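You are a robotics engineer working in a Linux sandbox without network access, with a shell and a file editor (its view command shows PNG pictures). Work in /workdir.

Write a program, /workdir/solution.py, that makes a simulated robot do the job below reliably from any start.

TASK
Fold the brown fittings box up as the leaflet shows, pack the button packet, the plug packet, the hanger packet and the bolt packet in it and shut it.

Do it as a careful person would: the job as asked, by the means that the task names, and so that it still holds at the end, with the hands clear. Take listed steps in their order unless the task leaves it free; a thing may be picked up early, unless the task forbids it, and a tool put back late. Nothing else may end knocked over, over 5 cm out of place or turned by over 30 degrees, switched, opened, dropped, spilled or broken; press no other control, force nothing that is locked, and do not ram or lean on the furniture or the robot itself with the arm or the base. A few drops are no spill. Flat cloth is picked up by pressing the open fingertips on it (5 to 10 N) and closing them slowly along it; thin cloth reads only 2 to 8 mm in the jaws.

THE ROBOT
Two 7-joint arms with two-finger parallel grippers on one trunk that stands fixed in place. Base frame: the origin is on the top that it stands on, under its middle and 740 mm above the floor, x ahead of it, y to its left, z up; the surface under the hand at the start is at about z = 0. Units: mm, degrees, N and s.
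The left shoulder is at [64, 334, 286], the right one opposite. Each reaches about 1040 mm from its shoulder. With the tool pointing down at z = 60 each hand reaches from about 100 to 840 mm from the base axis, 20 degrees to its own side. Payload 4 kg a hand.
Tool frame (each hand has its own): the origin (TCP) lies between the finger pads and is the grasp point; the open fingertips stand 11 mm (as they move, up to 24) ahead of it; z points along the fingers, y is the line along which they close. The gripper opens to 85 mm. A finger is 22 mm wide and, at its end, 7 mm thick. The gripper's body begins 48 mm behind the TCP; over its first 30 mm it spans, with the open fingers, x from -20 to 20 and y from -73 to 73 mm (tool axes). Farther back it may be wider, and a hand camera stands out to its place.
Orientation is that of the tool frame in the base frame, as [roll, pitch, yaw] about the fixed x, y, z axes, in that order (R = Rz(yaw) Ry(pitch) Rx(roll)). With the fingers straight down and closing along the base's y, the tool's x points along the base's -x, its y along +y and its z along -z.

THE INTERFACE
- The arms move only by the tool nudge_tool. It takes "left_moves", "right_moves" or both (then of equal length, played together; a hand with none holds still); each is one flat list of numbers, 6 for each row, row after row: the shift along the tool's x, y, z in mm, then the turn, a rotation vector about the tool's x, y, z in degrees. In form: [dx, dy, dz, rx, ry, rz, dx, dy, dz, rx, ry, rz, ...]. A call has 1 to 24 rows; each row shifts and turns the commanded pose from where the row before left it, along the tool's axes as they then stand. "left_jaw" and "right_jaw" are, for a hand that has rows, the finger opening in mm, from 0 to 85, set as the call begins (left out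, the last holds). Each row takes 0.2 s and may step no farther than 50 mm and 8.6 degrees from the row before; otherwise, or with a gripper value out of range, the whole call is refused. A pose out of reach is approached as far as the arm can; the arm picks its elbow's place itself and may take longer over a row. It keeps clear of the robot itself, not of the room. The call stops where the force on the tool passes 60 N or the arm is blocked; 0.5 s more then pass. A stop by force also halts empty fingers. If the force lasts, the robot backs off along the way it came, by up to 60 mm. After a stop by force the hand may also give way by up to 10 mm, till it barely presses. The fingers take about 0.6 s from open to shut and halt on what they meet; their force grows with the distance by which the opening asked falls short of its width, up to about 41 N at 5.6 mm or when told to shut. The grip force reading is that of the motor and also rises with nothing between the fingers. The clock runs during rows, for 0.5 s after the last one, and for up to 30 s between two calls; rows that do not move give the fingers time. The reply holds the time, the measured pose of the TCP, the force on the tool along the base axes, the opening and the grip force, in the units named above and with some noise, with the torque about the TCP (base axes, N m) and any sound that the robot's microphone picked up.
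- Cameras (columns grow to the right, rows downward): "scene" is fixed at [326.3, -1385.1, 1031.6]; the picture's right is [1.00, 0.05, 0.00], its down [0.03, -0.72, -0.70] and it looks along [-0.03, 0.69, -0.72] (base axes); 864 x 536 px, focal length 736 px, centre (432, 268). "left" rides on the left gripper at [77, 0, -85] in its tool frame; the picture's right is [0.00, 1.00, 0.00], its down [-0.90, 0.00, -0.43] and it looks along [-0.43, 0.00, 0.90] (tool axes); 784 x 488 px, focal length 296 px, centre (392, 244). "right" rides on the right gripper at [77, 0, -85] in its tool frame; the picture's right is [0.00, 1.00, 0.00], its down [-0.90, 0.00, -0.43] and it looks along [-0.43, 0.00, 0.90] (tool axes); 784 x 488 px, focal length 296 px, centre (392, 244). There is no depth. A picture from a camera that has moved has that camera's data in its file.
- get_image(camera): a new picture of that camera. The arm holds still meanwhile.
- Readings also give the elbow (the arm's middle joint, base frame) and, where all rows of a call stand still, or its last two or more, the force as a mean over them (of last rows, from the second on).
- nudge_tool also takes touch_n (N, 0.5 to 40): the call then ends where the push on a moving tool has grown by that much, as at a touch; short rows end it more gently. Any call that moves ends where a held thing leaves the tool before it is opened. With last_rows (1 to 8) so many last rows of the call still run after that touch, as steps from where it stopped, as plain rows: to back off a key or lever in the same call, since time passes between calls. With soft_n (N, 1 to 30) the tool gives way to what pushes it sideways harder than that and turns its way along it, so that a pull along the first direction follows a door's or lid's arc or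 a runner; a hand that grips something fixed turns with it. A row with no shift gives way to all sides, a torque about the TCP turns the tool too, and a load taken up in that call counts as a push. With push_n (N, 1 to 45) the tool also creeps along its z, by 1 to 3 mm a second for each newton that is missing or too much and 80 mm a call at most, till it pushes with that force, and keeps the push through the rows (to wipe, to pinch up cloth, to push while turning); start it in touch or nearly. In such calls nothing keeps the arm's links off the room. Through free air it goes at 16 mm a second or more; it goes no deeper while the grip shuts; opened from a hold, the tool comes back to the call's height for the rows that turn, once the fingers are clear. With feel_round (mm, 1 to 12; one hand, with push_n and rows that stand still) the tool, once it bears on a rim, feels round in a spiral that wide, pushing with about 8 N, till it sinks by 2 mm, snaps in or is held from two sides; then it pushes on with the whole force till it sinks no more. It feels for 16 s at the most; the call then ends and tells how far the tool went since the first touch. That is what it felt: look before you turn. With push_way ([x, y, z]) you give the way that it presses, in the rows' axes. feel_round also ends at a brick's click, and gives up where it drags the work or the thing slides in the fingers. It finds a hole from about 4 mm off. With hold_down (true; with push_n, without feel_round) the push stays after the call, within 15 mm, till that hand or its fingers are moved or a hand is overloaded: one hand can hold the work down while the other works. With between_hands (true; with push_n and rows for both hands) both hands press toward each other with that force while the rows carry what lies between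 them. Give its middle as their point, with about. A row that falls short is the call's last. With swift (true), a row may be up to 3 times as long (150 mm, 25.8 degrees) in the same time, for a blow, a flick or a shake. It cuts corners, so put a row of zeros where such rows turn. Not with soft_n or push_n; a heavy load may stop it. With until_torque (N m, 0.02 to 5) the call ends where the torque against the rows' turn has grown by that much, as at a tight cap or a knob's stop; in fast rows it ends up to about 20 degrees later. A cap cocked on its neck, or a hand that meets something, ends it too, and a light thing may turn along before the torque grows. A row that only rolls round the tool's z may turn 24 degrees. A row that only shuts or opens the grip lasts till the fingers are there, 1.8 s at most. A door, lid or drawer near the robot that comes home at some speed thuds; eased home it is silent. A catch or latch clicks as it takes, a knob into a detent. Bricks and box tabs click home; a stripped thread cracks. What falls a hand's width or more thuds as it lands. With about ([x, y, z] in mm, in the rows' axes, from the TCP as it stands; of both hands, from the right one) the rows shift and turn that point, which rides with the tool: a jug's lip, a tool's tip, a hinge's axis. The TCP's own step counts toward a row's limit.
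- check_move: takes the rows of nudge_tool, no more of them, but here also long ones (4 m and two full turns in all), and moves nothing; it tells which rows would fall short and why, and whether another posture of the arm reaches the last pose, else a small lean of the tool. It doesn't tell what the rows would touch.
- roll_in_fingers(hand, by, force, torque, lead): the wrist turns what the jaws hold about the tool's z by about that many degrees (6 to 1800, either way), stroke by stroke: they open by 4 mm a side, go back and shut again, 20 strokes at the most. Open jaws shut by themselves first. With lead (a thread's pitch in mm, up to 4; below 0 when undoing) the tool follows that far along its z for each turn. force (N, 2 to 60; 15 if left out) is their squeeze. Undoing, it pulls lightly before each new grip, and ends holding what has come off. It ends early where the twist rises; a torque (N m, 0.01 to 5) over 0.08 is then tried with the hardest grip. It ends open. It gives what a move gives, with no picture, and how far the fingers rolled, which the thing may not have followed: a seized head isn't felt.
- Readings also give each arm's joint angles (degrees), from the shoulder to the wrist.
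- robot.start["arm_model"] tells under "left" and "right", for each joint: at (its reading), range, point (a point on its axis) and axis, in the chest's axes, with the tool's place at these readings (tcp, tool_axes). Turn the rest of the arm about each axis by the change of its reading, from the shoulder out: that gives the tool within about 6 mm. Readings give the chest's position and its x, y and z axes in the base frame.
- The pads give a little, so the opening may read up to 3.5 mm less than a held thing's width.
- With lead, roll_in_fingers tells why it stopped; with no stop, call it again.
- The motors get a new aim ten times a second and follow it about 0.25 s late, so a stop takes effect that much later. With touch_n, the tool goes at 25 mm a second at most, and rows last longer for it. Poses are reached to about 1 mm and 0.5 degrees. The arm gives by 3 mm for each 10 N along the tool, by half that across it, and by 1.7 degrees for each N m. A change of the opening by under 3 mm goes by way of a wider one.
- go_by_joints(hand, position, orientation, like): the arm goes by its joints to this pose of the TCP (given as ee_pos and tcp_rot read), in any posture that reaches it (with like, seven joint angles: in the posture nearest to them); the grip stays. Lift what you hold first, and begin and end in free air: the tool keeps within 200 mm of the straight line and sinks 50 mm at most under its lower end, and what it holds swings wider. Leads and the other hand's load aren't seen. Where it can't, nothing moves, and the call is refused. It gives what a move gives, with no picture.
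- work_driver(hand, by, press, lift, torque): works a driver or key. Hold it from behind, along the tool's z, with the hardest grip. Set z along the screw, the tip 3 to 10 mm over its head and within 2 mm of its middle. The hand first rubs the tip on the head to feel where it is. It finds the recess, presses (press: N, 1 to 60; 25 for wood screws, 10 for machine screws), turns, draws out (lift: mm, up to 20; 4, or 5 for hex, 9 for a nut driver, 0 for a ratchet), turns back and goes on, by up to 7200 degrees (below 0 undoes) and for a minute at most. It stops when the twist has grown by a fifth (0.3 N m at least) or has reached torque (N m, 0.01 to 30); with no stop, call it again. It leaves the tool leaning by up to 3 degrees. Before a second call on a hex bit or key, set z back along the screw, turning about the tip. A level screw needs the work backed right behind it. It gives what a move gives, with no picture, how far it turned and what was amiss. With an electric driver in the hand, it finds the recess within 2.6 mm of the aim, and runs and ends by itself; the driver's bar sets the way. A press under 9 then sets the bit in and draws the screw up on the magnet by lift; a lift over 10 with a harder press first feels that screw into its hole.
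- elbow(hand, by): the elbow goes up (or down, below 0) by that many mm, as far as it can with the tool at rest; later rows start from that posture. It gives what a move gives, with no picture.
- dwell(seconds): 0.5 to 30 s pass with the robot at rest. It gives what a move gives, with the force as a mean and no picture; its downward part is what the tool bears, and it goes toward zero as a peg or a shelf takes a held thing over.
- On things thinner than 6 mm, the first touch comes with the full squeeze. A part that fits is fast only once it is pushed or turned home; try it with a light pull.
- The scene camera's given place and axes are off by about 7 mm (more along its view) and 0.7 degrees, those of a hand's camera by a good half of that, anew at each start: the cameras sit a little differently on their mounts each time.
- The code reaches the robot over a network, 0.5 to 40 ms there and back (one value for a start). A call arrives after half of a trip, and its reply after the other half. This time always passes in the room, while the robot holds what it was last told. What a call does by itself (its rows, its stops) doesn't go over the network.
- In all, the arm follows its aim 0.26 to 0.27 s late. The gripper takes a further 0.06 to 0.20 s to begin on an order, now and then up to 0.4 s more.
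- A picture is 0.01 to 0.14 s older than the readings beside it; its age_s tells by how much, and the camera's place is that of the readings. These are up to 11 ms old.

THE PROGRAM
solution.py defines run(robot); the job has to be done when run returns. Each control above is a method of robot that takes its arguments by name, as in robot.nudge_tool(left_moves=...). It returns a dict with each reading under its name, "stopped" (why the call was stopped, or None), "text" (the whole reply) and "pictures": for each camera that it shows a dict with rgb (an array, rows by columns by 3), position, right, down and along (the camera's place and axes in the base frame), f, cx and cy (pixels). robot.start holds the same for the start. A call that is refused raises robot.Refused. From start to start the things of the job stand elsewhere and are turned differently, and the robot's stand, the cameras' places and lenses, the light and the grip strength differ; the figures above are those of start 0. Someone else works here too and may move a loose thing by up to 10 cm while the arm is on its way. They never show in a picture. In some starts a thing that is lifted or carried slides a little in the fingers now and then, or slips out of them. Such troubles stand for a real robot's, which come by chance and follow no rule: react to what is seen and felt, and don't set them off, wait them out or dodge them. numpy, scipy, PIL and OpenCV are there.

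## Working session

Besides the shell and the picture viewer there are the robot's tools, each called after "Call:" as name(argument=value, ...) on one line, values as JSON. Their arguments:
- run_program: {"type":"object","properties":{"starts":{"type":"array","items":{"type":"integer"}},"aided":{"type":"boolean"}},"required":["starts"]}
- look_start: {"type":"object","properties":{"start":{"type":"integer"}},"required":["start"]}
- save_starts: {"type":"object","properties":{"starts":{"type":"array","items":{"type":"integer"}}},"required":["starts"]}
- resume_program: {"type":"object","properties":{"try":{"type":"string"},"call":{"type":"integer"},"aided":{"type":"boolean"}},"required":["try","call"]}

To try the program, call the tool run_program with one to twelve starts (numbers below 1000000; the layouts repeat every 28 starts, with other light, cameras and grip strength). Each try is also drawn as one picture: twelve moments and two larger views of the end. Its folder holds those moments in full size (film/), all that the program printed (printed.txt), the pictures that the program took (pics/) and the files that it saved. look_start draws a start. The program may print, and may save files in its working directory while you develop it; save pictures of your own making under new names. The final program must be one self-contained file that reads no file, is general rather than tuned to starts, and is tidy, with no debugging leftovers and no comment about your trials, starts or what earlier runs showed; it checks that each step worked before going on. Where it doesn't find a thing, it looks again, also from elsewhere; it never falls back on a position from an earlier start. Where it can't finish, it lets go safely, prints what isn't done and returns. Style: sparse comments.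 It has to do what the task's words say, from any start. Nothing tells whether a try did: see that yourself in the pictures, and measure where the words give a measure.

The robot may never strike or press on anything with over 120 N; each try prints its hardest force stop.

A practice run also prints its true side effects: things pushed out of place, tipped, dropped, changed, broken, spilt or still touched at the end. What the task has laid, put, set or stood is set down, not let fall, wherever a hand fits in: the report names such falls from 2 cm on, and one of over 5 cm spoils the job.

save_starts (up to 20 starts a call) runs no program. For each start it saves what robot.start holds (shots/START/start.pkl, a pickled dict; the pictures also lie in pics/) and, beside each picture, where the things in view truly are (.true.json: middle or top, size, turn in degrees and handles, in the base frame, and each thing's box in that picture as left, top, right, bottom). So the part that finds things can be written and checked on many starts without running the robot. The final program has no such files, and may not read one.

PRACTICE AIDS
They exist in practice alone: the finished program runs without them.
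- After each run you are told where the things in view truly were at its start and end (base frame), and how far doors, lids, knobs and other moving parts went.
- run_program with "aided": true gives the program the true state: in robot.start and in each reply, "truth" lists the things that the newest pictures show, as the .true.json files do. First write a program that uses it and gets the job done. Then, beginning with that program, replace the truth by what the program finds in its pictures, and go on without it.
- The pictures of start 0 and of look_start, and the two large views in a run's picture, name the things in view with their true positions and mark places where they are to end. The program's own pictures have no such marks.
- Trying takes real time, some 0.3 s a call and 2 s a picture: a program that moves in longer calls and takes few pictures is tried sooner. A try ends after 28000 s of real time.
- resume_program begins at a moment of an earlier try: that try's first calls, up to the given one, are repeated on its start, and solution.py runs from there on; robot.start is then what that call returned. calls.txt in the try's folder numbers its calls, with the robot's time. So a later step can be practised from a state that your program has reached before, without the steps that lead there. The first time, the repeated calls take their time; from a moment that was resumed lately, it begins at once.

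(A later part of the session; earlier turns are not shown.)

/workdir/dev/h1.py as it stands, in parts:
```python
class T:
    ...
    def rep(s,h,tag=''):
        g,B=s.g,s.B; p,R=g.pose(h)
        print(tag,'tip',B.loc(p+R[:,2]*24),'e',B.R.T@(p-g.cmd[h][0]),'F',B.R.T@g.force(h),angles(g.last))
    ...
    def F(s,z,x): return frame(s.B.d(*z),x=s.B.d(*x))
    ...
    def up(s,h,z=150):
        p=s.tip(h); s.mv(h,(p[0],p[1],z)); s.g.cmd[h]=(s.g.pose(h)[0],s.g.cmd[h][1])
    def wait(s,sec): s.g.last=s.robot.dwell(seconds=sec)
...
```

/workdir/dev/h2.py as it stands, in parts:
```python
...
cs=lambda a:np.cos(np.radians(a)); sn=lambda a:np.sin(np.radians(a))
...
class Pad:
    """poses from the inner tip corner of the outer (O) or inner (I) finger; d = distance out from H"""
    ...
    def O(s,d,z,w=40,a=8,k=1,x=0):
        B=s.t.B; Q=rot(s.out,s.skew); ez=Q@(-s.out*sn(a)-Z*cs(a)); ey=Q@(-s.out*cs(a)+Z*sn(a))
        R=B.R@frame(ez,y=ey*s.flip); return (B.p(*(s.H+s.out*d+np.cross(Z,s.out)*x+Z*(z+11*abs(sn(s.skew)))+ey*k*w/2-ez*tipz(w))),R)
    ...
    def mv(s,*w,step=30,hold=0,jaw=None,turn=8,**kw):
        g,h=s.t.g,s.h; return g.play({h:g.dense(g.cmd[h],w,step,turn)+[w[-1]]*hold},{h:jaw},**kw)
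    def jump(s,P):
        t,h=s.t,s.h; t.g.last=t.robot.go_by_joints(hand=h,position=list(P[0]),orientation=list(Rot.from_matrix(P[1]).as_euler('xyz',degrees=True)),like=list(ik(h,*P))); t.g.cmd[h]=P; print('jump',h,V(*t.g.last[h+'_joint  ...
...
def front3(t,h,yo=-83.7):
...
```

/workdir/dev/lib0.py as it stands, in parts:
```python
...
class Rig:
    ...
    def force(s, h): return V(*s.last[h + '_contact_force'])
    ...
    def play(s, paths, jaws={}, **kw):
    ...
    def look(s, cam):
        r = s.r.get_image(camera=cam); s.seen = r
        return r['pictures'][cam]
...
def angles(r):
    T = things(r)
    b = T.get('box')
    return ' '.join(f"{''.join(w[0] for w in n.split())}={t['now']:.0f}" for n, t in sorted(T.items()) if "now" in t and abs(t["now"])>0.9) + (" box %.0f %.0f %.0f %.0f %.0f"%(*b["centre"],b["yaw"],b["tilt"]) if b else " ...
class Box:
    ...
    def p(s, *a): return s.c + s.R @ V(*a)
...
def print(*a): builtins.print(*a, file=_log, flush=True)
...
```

```bash
cd /workdir && ./last
```

```text
030_start27
start tip [  -0.2 -170.3   54.4] e [-0.1  0.7 -1.6] F [-0.5  0.2  0.9] fw=40 iw=24 lfe=80 ls=74 rfe=82 rs=76 wt=8 box 300 -39 1 -179 0
-140 tip [  -0.2 -116.3   55.2] e [-0.2 -0.3 -0.7] F [-0.7 -0.3  1.4] fw=69 iw=37 lfe=82 ls=73 rfe=83 rs=76 wt=12 box 300 -39 1 -179 0
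-115 tip [ -1.  -90.5  54.3] e [-0.9  0.6 -1.6] F [-0.7 -1.9  0. ] fw=87 iw=38 lfe=90 ls=72 rfe=89 rs=75 wt=12 box 300 -39 1 -179 0
-100 tip [ -0.9 -76.   54.8] e [-0.9 -0.1 -1.2] F [ 0.3 -2.   1.2] fw=93 iw=41 lfe=100 ls=73 rfe=102 rs=75 wt=14 box 300 -39 1 -179 0
-90 tip [ -1.2 -65.9  55.2] e [-1.2  0.1 -0.7] F [ 0.4 -2.8  2.5] fw=93 iw=47 lfe=102 ls=74 rfe=103 rs=75 wt=15 box 300 -39 1 -179 0
-83.7 tip [ -1.6 -60.5  55.6] e [-1.6 -0.8 -0.4] F [-0.  -1.3  2.7] fw=94 iw=49 lfe=102 ls=74 rfe=103 rs=75 wt=16 box 300 -39 1 -179 0
(48, 42, 30) tip [ -1.7 -62.   54.2] e [-1.6 -0.5  2.2] F [ 0.4 -2.7  6.9] fw=94 iw=57 lfe=104 ls=75 rfe=105 rs=75 wt=16 box 300 -39 1 -179 0
48.3
(44, 42, 20) tip [ -1.6 -58.9  54.7] e [-1.5  2.8  6.6] F [-0.2 -0.6 18.4] fw=94 iw=64 lfe=106 ls=76 rfe=106 rs=76 wt=15 box 300 -39 1 -179 0
47.0
(44, 42, 10) tip [ -1.5 -57.4  53.6] e [-1.3  3.8  9.4] F [ 1.3 -0.2 27.1] fw=93 iw=75 lfe=105 ls=77 rfe=106 rs=78 wt=11 box 300 -38 1 -179 0
47.8
```

```bash
cd /workdir && cat >> dev/h2.py <<'EOF'
def pinch_side(t,h,sx,y=30,ang=90,skew=0):
    g=t.g; p=Pad(t,h,(sx*86.5,y,0),(sx,0,0),skew=skew)
    t.up(h,120)
    p.jump(p.O(28,110,44,0)); p.mv(p.O(28,30,44,0),jaw=44); p.mv(p.O(10,30,20,0),jaw=20,step=5); p.mv(p.O(1.5,30,3,0),jaw=0,hold=4); t.rep(h,'pinch side'); print(g.last[h+'_gripper_width'])
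EOF
cat > dev/t1.py <<'EOF'
def run(robot):
    t=T(robot); g=t.g; B=t.B; h='left'
    pinch_side(t,'right',-1,40)
    front3(t,h)
EOF
cat dev/lib0.py dev/h1.py dev/h2.py dev/t1.py > solution.py
```

```text
(no output)
```

Call:
resume_program(try="029_start27", call=102, aided=true)

```text
start 27: the program ran to its end; ended at 249 s after 25 calls; force stops 0; side effects: fittings box left front ear is still touched; fittings box inner is still touched; picture: runs/031_start27/film.png
truly, at the start (base frame, mm): brown fittings box middle [234.0, 205.0, 2.0], turned -170.0 degrees; button packet middle [348.0, 463.0, 10.0], turned 152.0 degrees; brown fittings box inside top [235.0, 203.0, 3.0], turned -170.0 degrees; plug packet middle [191.0, 644.0, 9.0], turned -29.0 degrees; hanger packet middle [385.0, 687.0, 9.0], turned -126.0 degrees; bolt packet middle [236.0, 515.0, 9.0], turned -16.0 degrees; brown fittings box left lid wing middle [372.0, 11.0, 2.0], turned to 0.0 degrees (shut 90.0, open 0.0); brown fittings box left back ear middle [364.0, 118.0, 2.0], turned to 0.0 degrees (shut 90.0, open 0.0); brown fittings box lid middle [270.0, -3.0, 2.0], turned to 0.0 degrees (shut 90.0, open 0.0); brown fittings box back wall middle [253.0, 98.0, 2.0], turned to -0.0 degrees (shut 90.0, open 0.0); brown fittings box left side middle [346.0, 224.0, 2.0], turned to -0.0 degrees (shut 90.0, open 0.0); brown fittings box lid flap middle [287.0, -100.0, 2.0], turned to 0.0 degrees (shut 90.0, open 0.0); brown fittings box right lid wing middle [170.0, -24.0, 2.0], turned to 0.0 degrees (shut 90.0, open 0.0); brown fittings box right back ear middle [141.0, 80.0, 2.0], turned to 0.0 degrees (shut 90.0, open 0.0); brown fittings box left front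 ear middle [328.0, 330.0, 2.0], turned to -0.0 degrees (shut 90.0, open 0.0); brown fittings box right side middle [123.0, 186.0, 2.0], turned to -0.0 degrees (shut 90.0, open 0.0)
truly, at the end (base frame, mm): brown fittings box middle [315.0, -164.0, 2.0], turned -174.0 degrees; button packet middle [348.0, 463.0, 10.0], turned 152.0 degrees; plug packet middle [191.0, 644.0, 9.0], turned -29.0 degrees; hanger packet middle [385.0, 687.0, 9.0], turned -126.0 degrees; bolt packet middle [236.0, 515.0, 9.0], turned -16.0 degrees; brown fittings box left front ear middle [383.0, -60.0, 36.0], turned to 53.7 degrees (shut 90.0, open 0.0); brown fittings box inner wall middle [300.0, -22.0, 58.0], turned to 24.9 degrees (shut 90.0, open 0.0); brown fittings box wall top middle [301.0, -36.0, 32.0], turned to 7.5 degrees (shut 90.0, open 0.0); brown fittings box left side middle [414.0, -153.0, 25.0], turned to 60.7 degrees (shut 90.0, open 0.0); brown fittings box front wall middle [304.0, -61.0, 16.0], turned to 32.4 degrees (shut 90.0, open 0.0); brown fittings box right front ear middle [242.0, -89.0, 34.0], turned to 81.1 degrees (shut 90.0, open 0.0); brown fittings box left back ear middle [426.0, -260.0, 25.0], turned to 0.1 degrees (shut 90.0, open 0.0); brown fittings box right side middle [223.0, -174.0, 27.0], turned to 76.0 degrees (shut 90.0, open 0.0); brown fittings box back wall middle [327.0, -272.0, 2.0], turned to -0.2 degrees (shut 90.0, open 0.0); brown fittings box right back ear middle [235.0, -281.0, 27.0], turned to -0.1 degrees (shut 90.0, open 0.0); brown fittings box left lid wing middle [441.0, -366.0, 2.0], turned to 0.4 degrees (shut 90.0, open 0.0)
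truly, parts that move: brown fittings box left lid wing turns from 90 (shut) to 0 (open) degrees: 0 at the start, 0 to 0.4 on the way, 0.4 at the end; brown fittings box left back ear turns from 90 (shut) to 0 (open) degrees: 0 at the start, 0 to 0.1 on the way, 0.1 at the end; brown fittings box lid turns from 90 (shut) to 0 (open) degrees: 0 at the start, 0 to 0 on the way, 0 at the end; brown fittings box back wall turns from 90 (shut) to 0 (open) degrees: -0 at the start, -0.3 to 0.3 on the way, -0.2 at the end; brown fittings box left side turns from 90 (shut) to 0 (open) degrees: -0 at the start, -0 to 73.5 on the way, 60.7 at the end; brown fittings box lid flap turns from 90 (shut) to 0 (open) degrees: 0 at the start, 0 to 0 on the way, 0 at the end; brown fittings box right lid wing turns from 90 (shut) to 0 (open) degrees: 0 at the start, 0 to 0 on the way, 0 at the end; brown fittings box right back ear turns from 90 (shut) to 0 (open) degrees: 0 at the start, -0.1 to 0 on the way, -0.1 at the end
```

```bash
cd /workdir && ./last
```

```text
031_start27
jump right [ 34.6  27.4  -3.1 106.6   1.7  46.2  52.4]
pinch side tip [-85.8  41.1  30.3] e [ 0.7  1.1 -0. ] F [-0.7 -1.1 -0.4] fw=42 iw=23 lfe=80 ls=60 rfe=82 rs=76 wt=8 box 300 -38 2 -179 0
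0.0
start tip [  -0.7 -170.6   56.3] e [-0.6  0.5  0.3] F [-0.2  0.9  0.9] fw=42 iw=23 lfe=80 ls=60 rfe=82 rs=76 wt=8 box 300 -38 2 -179 0
-140 tip [  -0.4 -115.8   57.1] e [-0.3  0.3  1.3] F [ 0.1 -0.3  0. ] fw=49 iw=27 lfe=79 ls=60 rfe=81 rs=76 wt=8 box 300 -73 2 -179 0
-115 tip [ -0.5 -90.8  56.8] e [-0.4  0.3  1. ] F [-0.3 -0.2  1.1] fw=50 iw=28 lfe=79 ls=60 rfe=81 rs=76 wt=9 box 301 -96 2 -179 0
-100 tip [  0.1 -76.4  56.8] e [ 0.2 -0.4  0.9] F [-0.1 -0.4 -0.1] fw=50 iw=28 lfe=79 ls=60 rfe=81 rs=76 wt=9 box 301 -111 2 -179 0
-90 tip [  0.1 -65.8  56.7] e [0.2 0.3 0.9] F [-0.4  0.5  0.1] fw=50 iw=28 lfe=79 ls=60 rfe=81 rs=76 wt=9 box 301 -122 2 -179 0
-83.7 tip [ -0.3 -58.9  56.6] e [-0.2  0.9  0.7] F [ 0.2 -0.1  0.1] fw=49 iw=28 lfe=79 ls=60 rfe=81 rs=76 wt=9 box 301 -129 2 -179 0
(48, 42, 30) tip [ -0.1 -61.3  52.3] e [0.  0.3 0.4] F [ 0.6 -0.4 -0.5] fw=45 iw=28 lfe=79 ls=60 rfe=81 rs=76 wt=9 box 301 -133 2 -179 0
48.0
(44, 42, 20) tip [ -0.4 -61.7  47.7] e [-0.3  0.6 -0.2] F [-0.7 -0.3  0.4] fw=43 iw=27 lfe=79 ls=60 rfe=81 rs=76 wt=9 box 301 -139 2 -179 0
43.8
(44, 42, 10) tip [  0.1 -61.6  43.7] e [ 0.2  0.1 -0.4] F [-0.6 -0.7  0.4] fw=40 iw=28 lfe=79 ls=60 rfe=81 rs=76 wt=9 box 301 -146 2 -179 0
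43.8
(40, 40, 3) tip [ -1.1 -64.1  39.7] e [-1.  -0.8 -0.1] F [-0.6 -3.1  3.3] fw=31 iw=32 lfe=61 ls=61 rfe=81 rs=76 wt=9 box 305 -156 2 -178 0
39.9
(34, 33, 3) tip [ -0.1 -67.4  33.7] e [-0.  -0.9  0.5] F [ 1.  -1.2  1.6] fw=27 iw=28 lfe=56 ls=61 rfe=81 rs=76 wt=9 box 310 -159 2 -176 0
34.3
(26, 27, 3) tip [ -0.1 -70.1  27.7] e [-0.2  0.6  0. ] F [-0.1 -0.2  0.9] fw=24 iw=26 lfe=56 ls=61 rfe=81 rs=76 wt=8 box 312 -161 2 -175 0
26.5
(18, 22, 2) tip [ -0.3 -74.8  23.1] e [-0.2 -0.1  0.4] F [-0.  -0.7  0.7] fw=23 iw=24 lfe=55 ls=61 rfe=81 rs=76 wt=7 box 313 -162 2 -175 0
18.9
(12, 20, 0) tip [ -0.  -77.   21.1] e [0.1 0.6 0.6] F [ 1.2 -1.3  1. ] fw=22 iw=22 lfe=56 ls=61 rfe=81 rs=76 wt=7 box 313 -162 2 -175 0
11.9
(0, 20, 0) tip [ -0.4 -78.3  21.3] e [-0.3  0.8  0.8] F [ 0.1 -0.2 -0.1] fw=32 iw=22 lfe=56 ls=61 rfe=81 rs=76 wt=7 box 314 -162 2 -174 0
0.1
open tip [ -0.4 -78.3  21.4] e [-0.3  0.8  1.3] F [ 1.1 -0.3  0. ] fw=32 iw=25 lfe=54 ls=61 rfe=81 rs=76 wt=8 box 315 -164 2 -174 0
```

```bash
cd /workdir && python3 - <<'EOF'
s=open('dev/h2.py').read()
s=s.replace("    t.up(h,120)\n    p.jump(p.O(28,110,44,0));","    t.up(h,120); g.play({h:[g.cmd[h]]},{h:44})\n    p.jump(p.O(28,110,44,0));")
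open('dev/h2.py','w').write(s)
EOF
cat dev/lib0.py dev/h1.py dev/h2.py dev/t1.py > solution.py
```

```text
(no output)
```

Call:
resume_program(try="029_start27", call=102, aided=true)

```text
start 27: the program ran to its end; ended at 254 s after 26 calls; force stops 0; side effects: fittings box inner is still touched; fittings box left side is still touched; picture: runs/032_start27/film.png
truly, at the start (base frame, mm): brown fittings box middle [234.0, 205.0, 2.0], turned -170.0 degrees; button packet middle [348.0, 463.0, 10.0], turned 152.0 degrees; brown fittings box inside top [235.0, 203.0, 3.0], turned -170.0 degrees; plug packet middle [191.0, 644.0, 9.0], turned -29.0 degrees; hanger packet middle [385.0, 687.0, 9.0], turned -126.0 degrees; bolt packet middle [236.0, 515.0, 9.0], turned -16.0 degrees; brown fittings box left lid wing middle [372.0, 11.0, 2.0], turned to 0.0 degrees (shut 90.0, open 0.0); brown fittings box left back ear middle [364.0, 118.0, 2.0], turned to 0.0 degrees (shut 90.0, open 0.0); brown fittings box lid middle [270.0, -3.0, 2.0], turned to 0.0 degrees (shut 90.0, open 0.0); brown fittings box back wall middle [253.0, 98.0, 2.0], turned to -0.0 degrees (shut 90.0, open 0.0); brown fittings box left side middle [346.0, 224.0, 2.0], turned to -0.0 degrees (shut 90.0, open 0.0); brown fittings box lid flap middle [287.0, -100.0, 2.0], turned to 0.0 degrees (shut 90.0, open 0.0); brown fittings box right lid wing middle [170.0, -24.0, 2.0], turned to 0.0 degrees (shut 90.0, open 0.0); brown fittings box right back ear middle [141.0, 80.0, 2.0], turned to 0.0 degrees (shut 90.0, open 0.0); brown fittings box left front ear middle [328.0, 330.0, 2.0], turned to -0.0 degrees (shut 90.0, open 0.0); brown fittings box right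 side middle [123.0, 186.0, 2.0], turned to -0.0 degrees (shut 90.0, open 0.0)
truly, at the end (base frame, mm): brown fittings box middle [300.0, -38.0, 2.0], turned -179.0 degrees; button packet middle [348.0, 463.0, 10.0], turned 152.0 degrees; brown fittings box inside top [300.0, -40.0, 3.0], turned -179.0 degrees; plug packet middle [191.0, 644.0, 9.0], turned -29.0 degrees; hanger packet middle [385.0, 687.0, 9.0], turned -126.0 degrees; bolt packet middle [236.0, 515.0, 9.0], turned -16.0 degrees; brown fittings box inner wall middle [299.0, 30.0, 35.0], turned to 117.5 degrees (shut 90.0, open 0.0); brown fittings box wall top middle [299.0, 42.0, 57.0], turned to 42.4 degrees (shut 90.0, open 0.0); brown fittings box front wall middle [299.0, 44.0, 28.0], turned to 89.6 degrees (shut 90.0, open 0.0); brown fittings box left side middle [387.0, -37.0, 28.0], turned to 89.6 degrees (shut 90.0, open 0.0); brown fittings box left front ear middle [357.0, 41.0, 28.0], turned to 89.6 degrees (shut 90.0, open 0.0); brown fittings box left back ear middle [388.0, -144.0, 28.0], turned to 0.1 degrees (shut 90.0, open 0.0); brown fittings box right side middle [213.0, -39.0, 28.0], turned to 87.4 degrees (shut 90.0, open 0.0); brown fittings box back wall middle [301.0, -146.0, 2.0], turned to -0.0 degrees (shut 90.0, open 0.0); brown fittings box left lid wing middle [405.0, -251.0, 2.0], turned to 0.0 degrees (shut 90.0, open 0.0); brown fittings box right back ear middle [214.0, -147.0, 28.0], turned to -0.1 degrees (shut 90.0, open 0.0)
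truly, parts that move: brown fittings box left lid wing turns from 90 (shut) to 0 (open) degrees: 0 at the start, 0 to 0.1 on the way, 0 at the end; brown fittings box left back ear turns from 90 (shut) to 0 (open) degrees: 0 at the start, 0 to 0.1 on the way, 0.1 at the end; brown fittings box lid turns from 90 (shut) to 0 (open) degrees: 0 at the start, 0 to 0 on the way, 0 at the end; brown fittings box back wall turns from 90 (shut) to 0 (open) degrees: -0 at the start, -0.5 to 0.3 on the way, -0 at the end; brown fittings box left side turns from 90 (shut) to 0 (open) degrees: -0 at the start, -0 to 89.9 on the way, 89.6 at the end; brown fittings box lid flap turns from 90 (shut) to 0 (open) degrees: 0 at the start, 0 to 0 on the way, 0 at the end; brown fittings box right lid wing turns from 90 (shut) to 0 (open) degrees: 0 at the start, 0 to 0 on the way, 0 at the end; brown fittings box right back ear turns from 90 (shut) to 0 (open) degrees: 0 at the start, -0.1 to 0 on the way, -0.1 at the end
```

```bash
cd /workdir && ./last
```

```text
032_start27
jump right [ 35.4  27.1  -2.1 107.    1.2  45.8  52.5]
pinch side tip [-87.1  40.5  30.8] e [-0.6  0.5  0.5] F [-0.5  0.6  2.7] fw=40 iw=23 lfe=86 ls=90 rfe=82 rs=76 wt=8 box 301 -37 2 -179 0
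2.8
start tip [  -0.3 -170.9   57.2] e [-0.4  0.1  1.2] F [-0.2 -0.3 -0.2] fw=40 iw=23 lfe=86 ls=90 rfe=82 rs=76 wt=8 box 300 -37 2 -179 0
-140 tip [   0.8 -115.5   56.8] e [0.7 0.5 0.9] F [-1.1 -0.9  1. ] fw=68 iw=40 lfe=88 ls=90 rfe=83 rs=76 wt=12 box 300 -38 2 -179 0
-115 tip [  0.1 -90.8  56.8] e [0.1 0.2 0.9] F [-0.  -1.7  0.6] fw=84 iw=40 lfe=89 ls=90 rfe=88 rs=75 wt=13 box 300 -38 2 -179 0
-100 tip [  0.3 -76.   56.7] e [ 0.3 -0.1  0.7] F [-0.3 -2.3  1.4] fw=90 iw=43 lfe=90 ls=90 rfe=94 rs=76 wt=14 box 300 -39 2 -179 0
-90 tip [ -0.2 -65.2  57.2] e [-0.2  0.8  1.3] F [-0.6 -2.5  1.4] fw=90 iw=49 lfe=90 ls=90 rfe=94 rs=76 wt=16 box 300 -39 2 -179 0
-83.7 tip [  0.3 -59.6  57.2] e [0.3 0.1 1.2] F [-0.  -1.2  1.4] fw=90 iw=52 lfe=90 ls=90 rfe=94 rs=77 wt=16 box 300 -39 2 -179 0
(48, 42, 30) tip [  0.  -61.2  53.3] e [0.  0.4 1.4] F [0.1 0.7 2.7] fw=88 iw=66 lfe=90 ls=90 rfe=90 rs=78 wt=18 box 300 -39 2 -179 0
48.7
STOP stopped in row 5 (left hand): the held thing left the tool; the commanded pose is now the measured one
(44, 42, 20) tip [  0.6 -61.4  51.9] e [0. 0. 0.] F [-0.8  0.5  4.5] fw=90 iw=69 lfe=90 ls=90 rfe=92 rs=78 wt=18 box 300 -39 2 -179 0
47.0
(44, 42, 10) tip [  0.2 -60.1  46.8] e [ 0.3 -0.   2.5] F [ 2.2 -3.3  8.7] fw=90 iw=84 lfe=90 ls=90 rfe=92 rs=79 wt=16 box 300 -39 2 -179 0
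45.8
STOP stopped in row 4 (left hand): the held thing left the tool; the commanded pose is now the measured one
(40, 40, 3) tip [ -1.  -61.9  41.7] e [0. 0. 0.] F [-0.3 -1.9  1.8] fw=90 iw=97 lfe=90 ls=90 rfe=90 rs=81 wt=15 box 300 -39 2 -179 0
42.4
(34, 33, 3) tip [ -1.1 -64.4  36.9] e [-0.9  0.5  3.5] F [-0.  -3.5 10.2] fw=90 iw=105 lfe=90 ls=90 rfe=91 rs=82 wt=19 box 300 -40 2 -179 0
35.2
(26, 27, 3) tip [ -0.9 -67.3  33.2] e [-0.8  1.6  5.3] F [-1.  -3.9 16.2] fw=90 iw=113 lfe=90 ls=90 rfe=90 rs=84 wt=21 box 300 -40 2 -179 0
30.9
(18, 22, 2) tip [ -0.7 -69.3  30.4] e [-0.5  3.6  7.6] F [ 0.1 -0.4 18.7] fw=90 iw=116 lfe=90 ls=90 rfe=90 rs=85 wt=26 box 300 -40 2 -179 0
26.9
(12, 20, 0) tip [ -0.7 -71.4  27.6] e [-0.5  4.5  7. ] F [ 0.9 -0.  18.9] fw=90 iw=118 lfe=90 ls=90 rfe=90 rs=86 wt=34 box 300 -40 2 -179 0
23.5
(0, 20, 0) tip [ -0.6 -77.1  22.1] e [-0.5  0.6  1.5] F [-1.8 -2.1  6.6] fw=91 iw=124 lfe=90 ls=90 rfe=90 rs=87 wt=53 box 300 -40 2 -179 0
10.8
open tip [  0.4 -75.6  18.9] e [ 0.4  1.8 -1.3] F [-0.4  1.9  0.3] fw=90 iw=117 lfe=90 ls=90 rfe=90 rs=87 wt=42 box 300 -38 2 -179 0
```

```bash
cd /workdir && tail -8 runs/032_start27/calls.txt
cat > dev/t1.py <<'EOF'
def run(robot):
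    t=T(robot); g=t.g; B=t.B; h='left'
    p=Pad(t,h,(0,0,0),(0,-1,0)); mv=p.mv
    O=lambda y,z,w=50,a=8:p.O(-y,z,w,a)
    for z in (17,14,11,8,5):
        mv(O(-83.7,z,10,0),step=2,hold=2); t.rep(h,z); print(g.last[h+'_gripper_width'], g.last['text'][-200:] if 'click' in g.last['text'] else '')
    mv(O(-83.7,10,10,0),jaw=30,hold=4); t.rep(h,'open')
    mv(O(-83.7,90,10,0)); t.rep(h,'up')
    g.look(h); g.look('scene'); print(angles(g.seen))
EOF
cat dev/lib0.py dev/h1.py dev/h2.py dev/t1.py > solution.py
```

```text
121 248.4 s nudge_tool
122 249.5 s nudge_tool
123 250.4 s nudge_tool
124 252.2 s nudge_tool
125 252.2 s get_image
126 254.0 s nudge_tool
127 254.0 s get_image
128 254.0 s get_image
```

Call:
resume_program(try="032_start27", call=124, aided=true)

```text
start 27: the program ran to its end; ended at 262 s after 10 calls; force stops 0; side effects: fittings box left side is still touched; picture: runs/033_start27/film.png
truly, at the start (base frame, mm): brown fittings box middle [234.0, 205.0, 2.0], turned -170.0 degrees; button packet middle [348.0, 463.0, 10.0], turned 152.0 degrees; brown fittings box inside top [235.0, 203.0, 3.0], turned -170.0 degrees; plug packet middle [191.0, 644.0, 9.0], turned -29.0 degrees; hanger packet middle [385.0, 687.0, 9.0], turned -126.0 degrees; bolt packet middle [236.0, 515.0, 9.0], turned -16.0 degrees; brown fittings box left lid wing middle [372.0, 11.0, 2.0], turned to 0.0 degrees (shut 90.0, open 0.0); brown fittings box left back ear middle [364.0, 118.0, 2.0], turned to 0.0 degrees (shut 90.0, open 0.0); brown fittings box lid middle [270.0, -3.0, 2.0], turned to 0.0 degrees (shut 90.0, open 0.0); brown fittings box back wall middle [253.0, 98.0, 2.0], turned to -0.0 degrees (shut 90.0, open 0.0); brown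 fittings box left side middle [346.0, 224.0, 2.0], turned to -0.0 degrees (shut 90.0, open 0.0); brown fittings box lid flap middle [287.0, -100.0, 2.0], turned to 0.0 degrees (shut 90.0, open 0.0); brown fittings box right lid wing middle [170.0, -24.0, 2.0], turned to 0.0 degrees (shut 90.0, open 0.0); brown fittings box right back ear middle [141.0, 80.0, 2.0], turned to 0.0 degrees (shut 90.0, open 0.0); brown fittings box left front ear middle [328.0, 330.0, 2.0], turned to -0.0 degrees (shut 90.0, open 0.0); brown fittings box right side middle [123.0, 186.0, 2.0], turned to -0.0 degrees (shut 90.0, open 0.0)
truly, at the end (base frame, mm): brown fittings box middle [300.0, -39.0, 2.0], turned -179.0 degrees; button packet middle [348.0, 463.0, 10.0], turned 152.0 degrees; brown fittings box inside top [300.0, -41.0, 3.0], turned -179.0 degrees; plug packet middle [191.0, 644.0, 9.0], turned -29.0 degrees; hanger packet middle [385.0, 687.0, 9.0], turned -126.0 degrees; bolt packet middle [236.0, 515.0, 9.0], turned -16.0 degrees; brown fittings box left side middle [387.0, -38.0, 28.0], turned to 89.6 degrees (shut 90.0, open 0.0); brown fittings box inner wall middle [299.0, 52.0, 61.0], turned to 70.1 degrees (shut 90.0, open 0.0); brown fittings box left back ear middle [388.0, -145.0, 28.0], turned to 0.1 degrees (shut 90.0, open 0.0); brown fittings box wall top middle [298.0, 76.0, 47.0], turned to 33.3 degrees (shut 90.0, open 0.0); brown fittings box front wall middle [299.0, 59.0, 23.0], turned to 51.8 degrees (shut 90.0, open 0.0); brown fittings box left front ear middle [356.0, 42.0, 28.0], turned to 87.0 degrees (shut 90.0, open 0.0); brown fittings box back wall middle [302.0, -147.0, 2.0], turned to 0.0 degrees (shut 90.0, open 0.0); brown fittings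 box right side middle [208.0, -40.0, 28.0], turned to 77.5 degrees (shut 90.0, open 0.0); brown fittings box left lid wing middle [406.0, -252.0, 2.0], turned to 0.5 degrees (shut 90.0, open 0.0); brown fittings box right back ear middle [210.0, -148.0, 27.0], turned to -0.1 degrees (shut 90.0, open 0.0)
truly, parts that move: brown fittings box left lid wing turns from 90 (shut) to 0 (open) degrees: 0 at the start, 0 to 0.5 on the way, 0.5 at the end; brown fittings box left back ear turns from 90 (shut) to 0 (open) degrees: 0 at the start, 0 to 0.1 on the way, 0.1 at the end; brown fittings box lid turns from 90 (shut) to 0 (open) degrees: 0 at the start, 0 to 0 on the way, 0 at the end; brown fittings box back wall turns from 90 (shut) to 0 (open) degrees: -0 at the start, -0.5 to 0.3 on the way, 0 at the end; brown fittings box left side turns from 90 (shut) to 0 (open) degrees: -0 at the start, -0 to 89.9 on the way, 89.6 at the end; brown fittings box lid flap turns from 90 (shut) to 0 (open) degrees: 0 at the start, 0 to 0 on the way, 0 at the end; brown fittings box right lid wing turns from 90 (shut) to 0 (open) degrees: 0 at the start, 0 to 0 on the way, 0 at the end; brown fittings box right back ear turns from 90 (shut) to 0 (open) degrees: 0 at the start, -0.1 to 0 on the way, -0.1 at the end
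```

```bash
cd /workdir && ./last 300; ./crop '033*/pics/*left.png' '033*/pics/*scene.png:130,130,430,330'
```

```text
033_start27
17 tip [ -0.8 -78.8  21.4] e [-0.7 -0.2  3.9] F [-1.8 -4.1 18.1] fw=90 iw=120 lfe=90 ls=90 rfe=90 rs=88 wt=59 box 300 -40 2 -179 0
8.9 
14 tip [ -0.8 -78.7  21.2] e [-0.7 -0.1  6.7] F [-2.1 -6.9 26. ] fw=90 iw=120 lfe=90 ls=90 rfe=90 rs=88 wt=60 box 300 -40 2 -179 0
8.9 
11 tip [ -0.8 -78.7  20.2] e [-0.7 -0.1  8.7] F [-1.2 -7.6 30.3] fw=90 iw=119 lfe=90 ls=90 rfe=90 rs=88 wt=60 box 300 -40 2 -179 0
8.9 
8 tip [ -0.9 -78.6  17.9] e [-0.8  0.   9.4] F [-0.7 -8.  29.9] fw=90 iw=119 lfe=90 ls=90 rfe=90 rs=88 wt=61 box 300 -40 2 -179 0
8.9 
5 tip [ -0.9 -78.6  14.8] e [-0.8  0.   9.3] F [ 0.6 -7.2 29.3] fw=90 iw=118 lfe=90 ls=90 rfe=90 rs=88 wt=61 box 300 -40 2 -179 0
8.9 
open tip [  1.3 -76.9   7.5] e [ 1.3  1.6 -3. ] F [-1.   2.1 -2. ] fw=89 iw=111 lfe=90 ls=90 rfe=90 rs=88 wt=51 box 300 -38 2 -179 0
up tip [  0.6 -78.8  87.6] e [ 0.5 -0.3 -2.9] F [-0.1 -0.6 -0.1] fw=52 iw=70 lfe=87 ls=90 rfe=82 rs=78 wt=33 box 300 -39 2 -179 0
fw=52 iw=70 lfe=87 ls=90 rfe=82 rs=78 wt=33 box 300 -39 2 -179 0
```

View /workdir/pics/v.png

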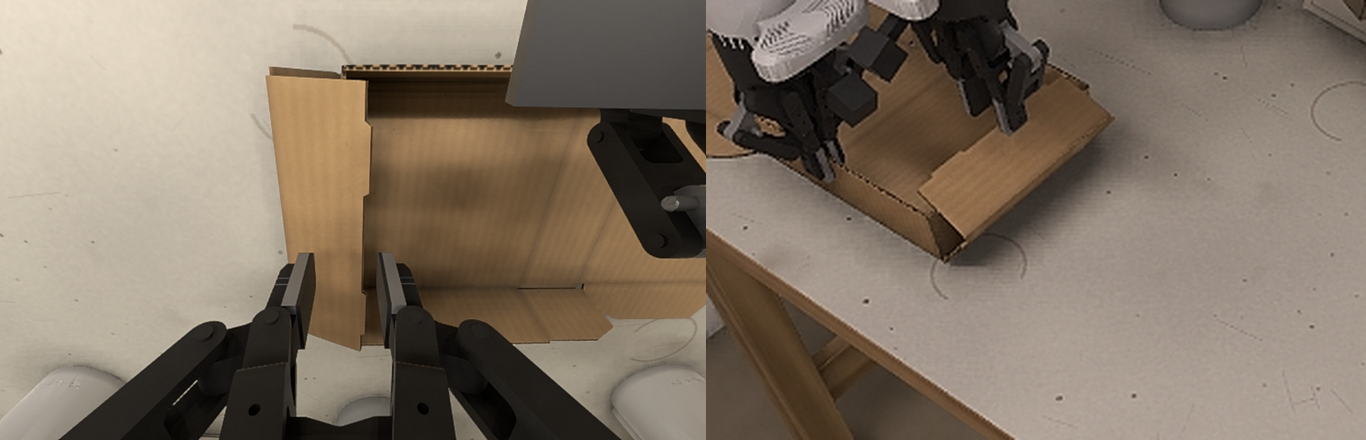

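```bash
cd /workdir && cat > dev/t1.py <<'EOF'
def run(robot):
    t=T(robot); g=t.g; B=t.B; h='left'; r='right'
    p=Pad(t,h,(0,0,0),(0,-1,0)); mv=p.mv
    O=lambda y,z,w=50,a=8,x=0:p.O(-y,z,w,a,x=x)
    mv(O(-84.7,20,13,0),jaw=13,hold=4); t.rep(h,'loose'); print(g.last[h+'_gripper_width'])
    g.play({r:[g.cmd[r]]},{r:30}); t.up(r,130)
    R=t.F((-.42,-.15,-1),(1,0,0))
    t.jump(r,(65,-30,130),R); g.play({r:[g.cmd[r]]},{r:0})
    t.mv(r,(65,-78,75))
    for z in (64,62,60,58,56,54,52,50,48):
        t.mv(r,(65,-78,z),hold=1); t.rep(r,z)
        if g.force(r)[2]>32: break
    t.mv(r,(65,-78,70),(80,-30,130)); t.rep(r,'up')
    mv(O(-84.7,20,13,0),jaw=30,hold=4); t.rep(h,'open')
    mv(O(-83.7,90,10,0)); t.rep(h,'up')
    g.look(h); g.look('scene'); print(angles(g.seen))
EOF
cat dev/lib0.py dev/h1.py dev/h2.py dev/t1.py > solution.py
```

```text
(no output)
```

Call:
resume_program(try="032_start27", call=124, aided=true)

```text
start 27: the program crashed; ended at 258 s after 5 calls; force stops 0; side effects: fittings box front is still touched; fittings box inner is still touched; picture: runs/034_start27/film.png
truly, at the start (base frame, mm): brown fittings box middle [234.0, 205.0, 2.0], turned -170.0 degrees; button packet middle [348.0, 463.0, 10.0], turned 152.0 degrees; brown fittings box inside top [235.0, 203.0, 3.0], turned -170.0 degrees; plug packet middle [191.0, 644.0, 9.0], turned -29.0 degrees; hanger packet middle [385.0, 687.0, 9.0], turned -126.0 degrees; bolt packet middle [236.0, 515.0, 9.0], turned -16.0 degrees; brown fittings box left lid wing middle [372.0, 11.0, 2.0], turned to 0.0 degrees (shut 90.0, open 0.0); brown fittings box left back ear middle [364.0, 118.0, 2.0], turned to 0.0 degrees (shut 90.0, open 0.0); brown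 fittings box lid middle [270.0, -3.0, 2.0], turned to 0.0 degrees (shut 90.0, open 0.0); brown fittings box back wall middle [253.0, 98.0, 2.0], turned to -0.0 degrees (shut 90.0, open 0.0); brown fittings box left side middle [346.0, 224.0, 2.0], turned to -0.0 degrees (shut 90.0, open 0.0); brown fittings box lid flap middle [287.0, -100.0, 2.0], turned to 0.0 degrees (shut 90.0, open 0.0); brown fittings box right lid wing middle [170.0, -24.0, 2.0], turned to 0.0 degrees (shut 90.0, open 0.0); brown fittings box right back ear middle [141.0, 80.0, 2.0], turned to 0.0 degrees (shut 90.0, open 0.0); brown fittings box left front ear middle [328.0, 330.0, 2.0], turned to -0.0 degrees (shut 90.0, open 0.0); brown fittings box right side middle [123.0, 186.0, 2.0], turned to -0.0 degrees (shut 90.0, open 0.0)
truly, at the end (base frame, mm): brown fittings box middle [301.0, -41.0, 3.0], turned -179.0 degrees; button packet middle [348.0, 463.0, 10.0], turned 152.0 degrees; brown fittings box inside top [301.0, -43.0, 4.0], turned -179.0 degrees; plug packet middle [191.0, 644.0, 9.0], turned -29.0 degrees; hanger packet middle [385.0, 687.0, 9.0], turned -126.0 degrees; bolt packet middle [236.0, 515.0, 9.0], turned -16.0 degrees; brown fittings box inner wall middle [299.0, 34.0, 32.0], turned to 123.6 degrees (shut 90.0, open 0.0); brown fittings box wall top middle [299.0, 38.0, 57.0], turned to 55.3 degrees (shut 90.0, open 0.0); brown fittings box front wall middle [299.0, 40.0, 28.0], turned to 90.6 degrees (shut 90.0, open 0.0); brown fittings box left front ear middle [358.0, 38.0, 29.0], turned to 90.0 degrees (shut 90.0, open 0.0); brown fittings box right side middle [213.0, -42.0, 30.0], turned to 87.6 degrees (shut 90.0, open 0.0); brown fittings box left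 side middle [388.0, -40.0, 30.0], turned to 87.6 degrees (shut 90.0, open 0.0); brown fittings box left back ear middle [390.0, -147.0, 31.0], turned to 0.1 degrees (shut 90.0, open 0.0); brown fittings box back wall middle [302.0, -150.0, 4.0], turned to -1.3 degrees (shut 90.0, open 0.0); brown fittings box right back ear middle [215.0, -150.0, 31.0], turned to -0.1 degrees (shut 90.0, open 0.0); brown fittings box left lid wing middle [406.0, -254.0, 3.0], turned to 0.1 degrees (shut 90.0, open 0.0)
truly, parts that move: brown fittings box left lid wing turns from 90 (shut) to 0 (open) degrees: 0 at the start, 0 to 0.1 on the way, 0.1 at the end; brown fittings box left back ear turns from 90 (shut) to 0 (open) degrees: 0 at the start, 0 to 0.1 on the way, 0.1 at the end; brown fittings box lid turns from 90 (shut) to 0 (open) degrees: 0 at the start, 0 to 0 on the way, 0 at the end; brown fittings box back wall turns from 90 (shut) to 0 (open) degrees: -0 at the start, -1.3 to -0 on the way, -1.3 at the end; brown fittings box left side turns from 90 (shut) to 0 (open) degrees: -0 at the start, -0 to 89.8 on the way, 87.6 at the end; brown fittings box lid flap turns from 90 (shut) to 0 (open) degrees: 0 at the start, 0 to 0 on the way, 0 at the end; brown fittings box right lid wing turns from 90 (shut) to 0 (open) degrees: 0 at the start, 0 to 0 on the way, 0 at the end; brown fittings box right back ear turns from 90 (shut) to 0 (open) degrees: 0 at the start, -0.1 to 0 on the way, -0.1 at the end
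Traceback (most recent call last):
  File "solution.py", line 230, in run
    t.jump(r,(65,-30,130),R); g.play({r:[g.cmd[r]]},{r:0})
    ~~~~~~^^^^^^^^^^^^^^^^^^
  File "solution.py", line 109, in jump
    s.g.last=s.robot.go_by_joints(hand=h,position=list(P),orientation=list(Rot.from_matrix(R).as_euler('xyz',degrees=True)),like=list(ik(h,P,R))); s.g.cmd[h]=(P,R); print('jump',h,ik(h,P,R),V(*s.g.last[h+'_joint angles']))
             ~~~~~~~~~~~~~~~~~~~~^^^^^^^^^^^^^^^^^^^^^^^^^^^^^^^^^^^^^^^^^^^^^^^^^^^^^^^^^^^^^^^^^^^^^^^^^^^^^^^^^^^^^^^^^^^^^^^^^^^^^^^^^^^^^^^^
Refused: it found no way there; nothing moved
```

```bash
cd /workdir && ./last 300; ./crop '034*/pics/*left.png' '034*/pics/*scene.png:130,130,430,330'
```

```text
034_start27
loose tip [  1.4 -77.5  17.7] e [ 1.3  0.5 -2.8] F [-0.8  0.6  1.3] fw=90 iw=125 lfe=90 ls=90 rs=88 wt=45 box 300 -38 2 -179 0
14.5
Traceback (most recent call last):
  File "/workdir/./crop", line 7, in <module>
    f,_,b=a.partition(':'); im=Image.open(sorted(glob.glob('/workdir/runs/'+f))[-1]).convert('RGB')
                                          ~~~~~~~~~~~~~~~~~~~~~~~~~~~~~~~~~~~~~^^^^
IndexError: list index out of range
```

```bash
cd /workdir && sed -n '102,116p' runs/032_start27/calls.txt; cat > dev/t1.py <<'EOF'
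def run(robot):
    t=T(robot); g=t.g; B=t.B; h='left'; r='right'
    p=Pad(t,h,(0,0,0),(0,-1,0)); mv=p.mv
    O=lambda y,z,w=50,a=8,x=0:p.O(-y,z,w,a,x=x)
    mv(O(-195,42,55,38),jaw=0,hold=4)
    Q=lambda y,z,a=20:O(y-6.5*cs(a),z-6.5*sn(a),0,a)
    mv(Q(-160,45),Q(-125,50),Q(-100,62)); t.rep(h,'a')
    for y,z in ((-85,65),(-78,65),(-72,65),(-67,64),(-63,62),(-61,58),(-61,54),(-62,50),(-63,46)):
        mv(Q(y,z),step=4,hold=1); t.rep(h,(y,z))
        if np.linalg.norm(g.force(h))>35: break
    t.wait(3); t.rep(h,'w')
    mv(Q(-70,62),Q(-90,68),Q(-120,75),Q(-160,90),step=10); t.rep(h,'rel')
EOF
cat dev/lib0.py dev/h1.py dev/h2.py dev/t1.py > solution.py
```

```text
102 216.4 s nudge_tool
103 216.4 s get_image
104 217.7 s nudge_tool
105 219.4 s nudge_tool
106 227.4 s go_by_joints
107 228.5 s nudge_tool
108 229.4 s nudge_tool
109 231.4 s nudge_tool
110 233.1 s nudge_tool
111 234.6 s nudge_tool
112 235.7 s nudge_tool
113 236.6 s nudge_tool
114 237.4 s nudge_tool
115 238.1 s nudge_tool
116 239.9 s nudge_tool
```

Call:
resume_program(try="032_start27", call=110, aided=true)

```text
start 27: the program ran to its end; ended at 254 s after 14 calls; force stops 0; side effects: fittings box left side is still touched; picture: runs/035_start27/film.png
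truly, at the start (base frame, mm): brown fittings box middle [234.0, 205.0, 2.0], turned -170.0 degrees; button packet middle [348.0, 463.0, 10.0], turned 152.0 degrees; brown fittings box inside top [235.0, 203.0, 3.0], turned -170.0 degrees; plug packet middle [191.0, 644.0, 9.0], turned -29.0 degrees; hanger packet middle [385.0, 687.0, 9.0], turned -126.0 degrees; bolt packet middle [236.0, 515.0, 9.0], turned -16.0 degrees; brown fittings box left lid wing middle [372.0, 11.0, 2.0], turned to 0.0 degrees (shut 90.0, open 0.0); brown fittings box left back ear middle [364.0, 118.0, 2.0], turned to 0.0 degrees (shut 90.0, open 0.0); brown fittings box lid middle [270.0, -3.0, 2.0], turned to 0.0 degrees (shut 90.0, open 0.0); brown fittings box back wall middle [253.0, 98.0, 2.0], turned to -0.0 degrees (shut 90.0, open 0.0); brown fittings box left side middle [346.0, 224.0, 2.0], turned to -0.0 degrees (shut 90.0, open 0.0); brown fittings box lid flap middle [287.0, -100.0, 2.0], turned to 0.0 degrees (shut 90.0, open 0.0); brown fittings box right lid wing middle [170.0, -24.0, 2.0], turned to 0.0 degrees (shut 90.0, open 0.0); brown fittings box right back ear middle [141.0, 80.0, 2.0], turned to 0.0 degrees (shut 90.0, open 0.0); brown fittings box left front ear middle [328.0, 330.0, 2.0], turned to -0.0 degrees (shut 90.0, open 0.0); brown fittings box right side middle [123.0, 186.0, 2.0], turned to -0.0 degrees (shut 90.0, open 0.0)
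truly, at the end (base frame, mm): brown fittings box middle [300.0, -39.0, 2.0], turned -179.0 degrees; button packet middle [348.0, 463.0, 10.0], turned 152.0 degrees; brown fittings box inside top [300.0, -40.0, 3.0], turned -179.0 degrees; plug packet middle [191.0, 644.0, 9.0], turned -29.0 degrees; hanger packet middle [385.0, 687.0, 9.0], turned -126.0 degrees; bolt packet middle [236.0, 515.0, 9.0], turned -16.0 degrees; brown fittings box left side middle [387.0, -37.0, 28.0], turned to 89.8 degrees (shut 90.0, open 0.0); brown fittings box left back ear middle [388.0, -145.0, 28.0], turned to 0.1 degrees (shut 90.0, open 0.0); brown fittings box inner wall middle [298.0, 68.0, 75.0], turned to 21.1 degrees (shut 90.0, open 0.0); brown fittings box wall top middle [298.0, 76.0, 47.0], turned to 35.1 degrees (shut 90.0, open 0.0); brown fittings box front wall middle [299.0, 60.0, 23.0], turned to 51.8 degrees (shut 90.0, open 0.0); brown fittings box back wall middle [302.0, -147.0, 2.0], turned to 0.0 degrees (shut 90.0, open 0.0); brown fittings box left front ear middle [356.0, 42.0, 28.0], turned to 87.2 degrees (shut 90.0, open 0.0); brown fittings box right front ear middle [235.0, 43.0, 34.0], turned to 81.5 degrees (shut 90.0, open 0.0); brown fittings box left lid wing middle [406.0, -251.0, 2.0], turned to 0.1 degrees (shut 90.0, open 0.0); brown fittings box right side middle [208.0, -40.0, 28.0], turned to 77.5 degrees (shut 90.0, open 0.0)
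truly, parts that move: brown fittings box left lid wing turns from 90 (shut) to 0 (open) degrees: 0 at the start, 0 to 0.1 on the way, 0.1 at the end; brown fittings box left back ear turns from 90 (shut) to 0 (open) degrees: 0 at the start, 0 to 0.1 on the way, 0.1 at the end; brown fittings box lid turns from 90 (shut) to 0 (open) degrees: 0 at the start, 0 to 0 on the way, 0 at the end; brown fittings box back wall turns from 90 (shut) to 0 (open) degrees: -0 at the start, -0 to 0.3 on the way, 0 at the end; brown fittings box left side turns from 90 (shut) to 0 (open) degrees: -0 at the start, -0 to 90 on the way, 89.8 at the end; brown fittings box lid flap turns from 90 (shut) to 0 (open) degrees: 0 at the start, 0 to 0 on the way, 0 at the end; brown fittings box right lid wing turns from 90 (shut) to 0 (open) degrees: 0 at the start, 0 to 0 on the way, 0 at the end; brown fittings box right back ear turns from 90 (shut) to 0 (open) degrees: 0 at the start, -0.1 to 0 on the way, -0.1 at the end
```

```bash
cd /workdir && ./last 300
```

```text
035_start27
a tip [   0.3 -105.6   58.8] e [ 0.3  0.6 -1.1] F [-0.3 -2.   1.2] fw=70 iw=32 lfe=88 ls=90 rfe=83 rs=75 wt=10 box 300 -38 2 -179 0
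(-85, 65) tip [  0.  -91.8  61.4] e [ 0.1 -0.7 -1.5] F [-0.3 -1.5  2.8] fw=82 iw=30 lfe=89 ls=90 rfe=87 rs=75 wt=10 box 300 -38 2 -179 0
(-78, 65) tip [  0.1 -83.7  61.9] e [ 0.1  0.5 -1. ] F [-0.  -1.8  1.7] fw=89 iw=29 lfe=90 ls=90 rfe=89 rs=75 wt=10 box 300 -39 2 -179 0
(-72, 65) tip [ -0.1 -80.7  61.8] e [-0.  -2.5 -1.2] F [ 0.5 -3.9  3.8] fw=90 iw=29 lfe=90 ls=90 rfe=92 rs=75 wt=11 box 300 -39 2 -179 0
(-67, 64) tip [  0.6 -76.6  61.6] e [ 0.7 -3.3 -0.3] F [ 1.3 -8.4  5. ] fw=91 iw=29 lfe=98 ls=90 rfe=94 rs=75 wt=14 box 300 -42 2 -178 0
(-63, 62) tip [  0.4 -74.3  60.9] e [ 0.5 -5.   0.9] F [  2.7 -11.1  10.1] fw=91 iw=29 lfe=112 ls=90 rfe=95 rs=76 wt=18 box 300 -43 2 -178 0
(-61, 58) tip [  0.6 -72.6  60.5] e [ 0.7 -5.3  4.6] F [  2.8 -13.4  17.9] fw=92 iw=32 lfe=117 ls=90 rfe=98 rs=76 wt=27 box 300 -43 2 -178 0
(-61, 54) tip [  0.4 -71.2  59.7] e [ 0.6 -4.1  7.6] F [  3.3 -12.9  25.5] fw=92 iw=31 lfe=117 ls=90 rfe=101 rs=78 wt=36 box 300 -43 2 -178 0
(-62, 50) tip [  0.5 -69.9  58.6] e [ 0.8 -1.9 10.6] F [ 4.7 -8.9 31.5] fw=92 iw=20 lfe=117 ls=90 rfe=105 rs=80 wt=53 box 300 -43 2 -178 0
(-63, 46) tip [  0.4 -69.6  57.6] e [ 0.6 -0.7 13.5] F [ 5.2 -7.  38.3] fw=91 iw=14 lfe=115 ls=90 rfe=107 rs=82 wt=63 box 300 -43 2 -178 0
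w tip [  0.3 -69.4  57.3] e [ 0.5 -0.5 13.2] F [ 4.9 -7.2 37.1] fw=91 iw=12 lfe=114 ls=90 rfe=108 rs=83 wt=66 box 301 -43 2 -178 0
rel tip [  -0.1 -166.4   86.9] e [ 0.  -0.2 -1.1] F [-0.  -1.  -0.5] fw=52 iw=21 lfe=87 ls=90 rfe=82 rs=78 wt=35 box 300 -39 2 -179 0
```

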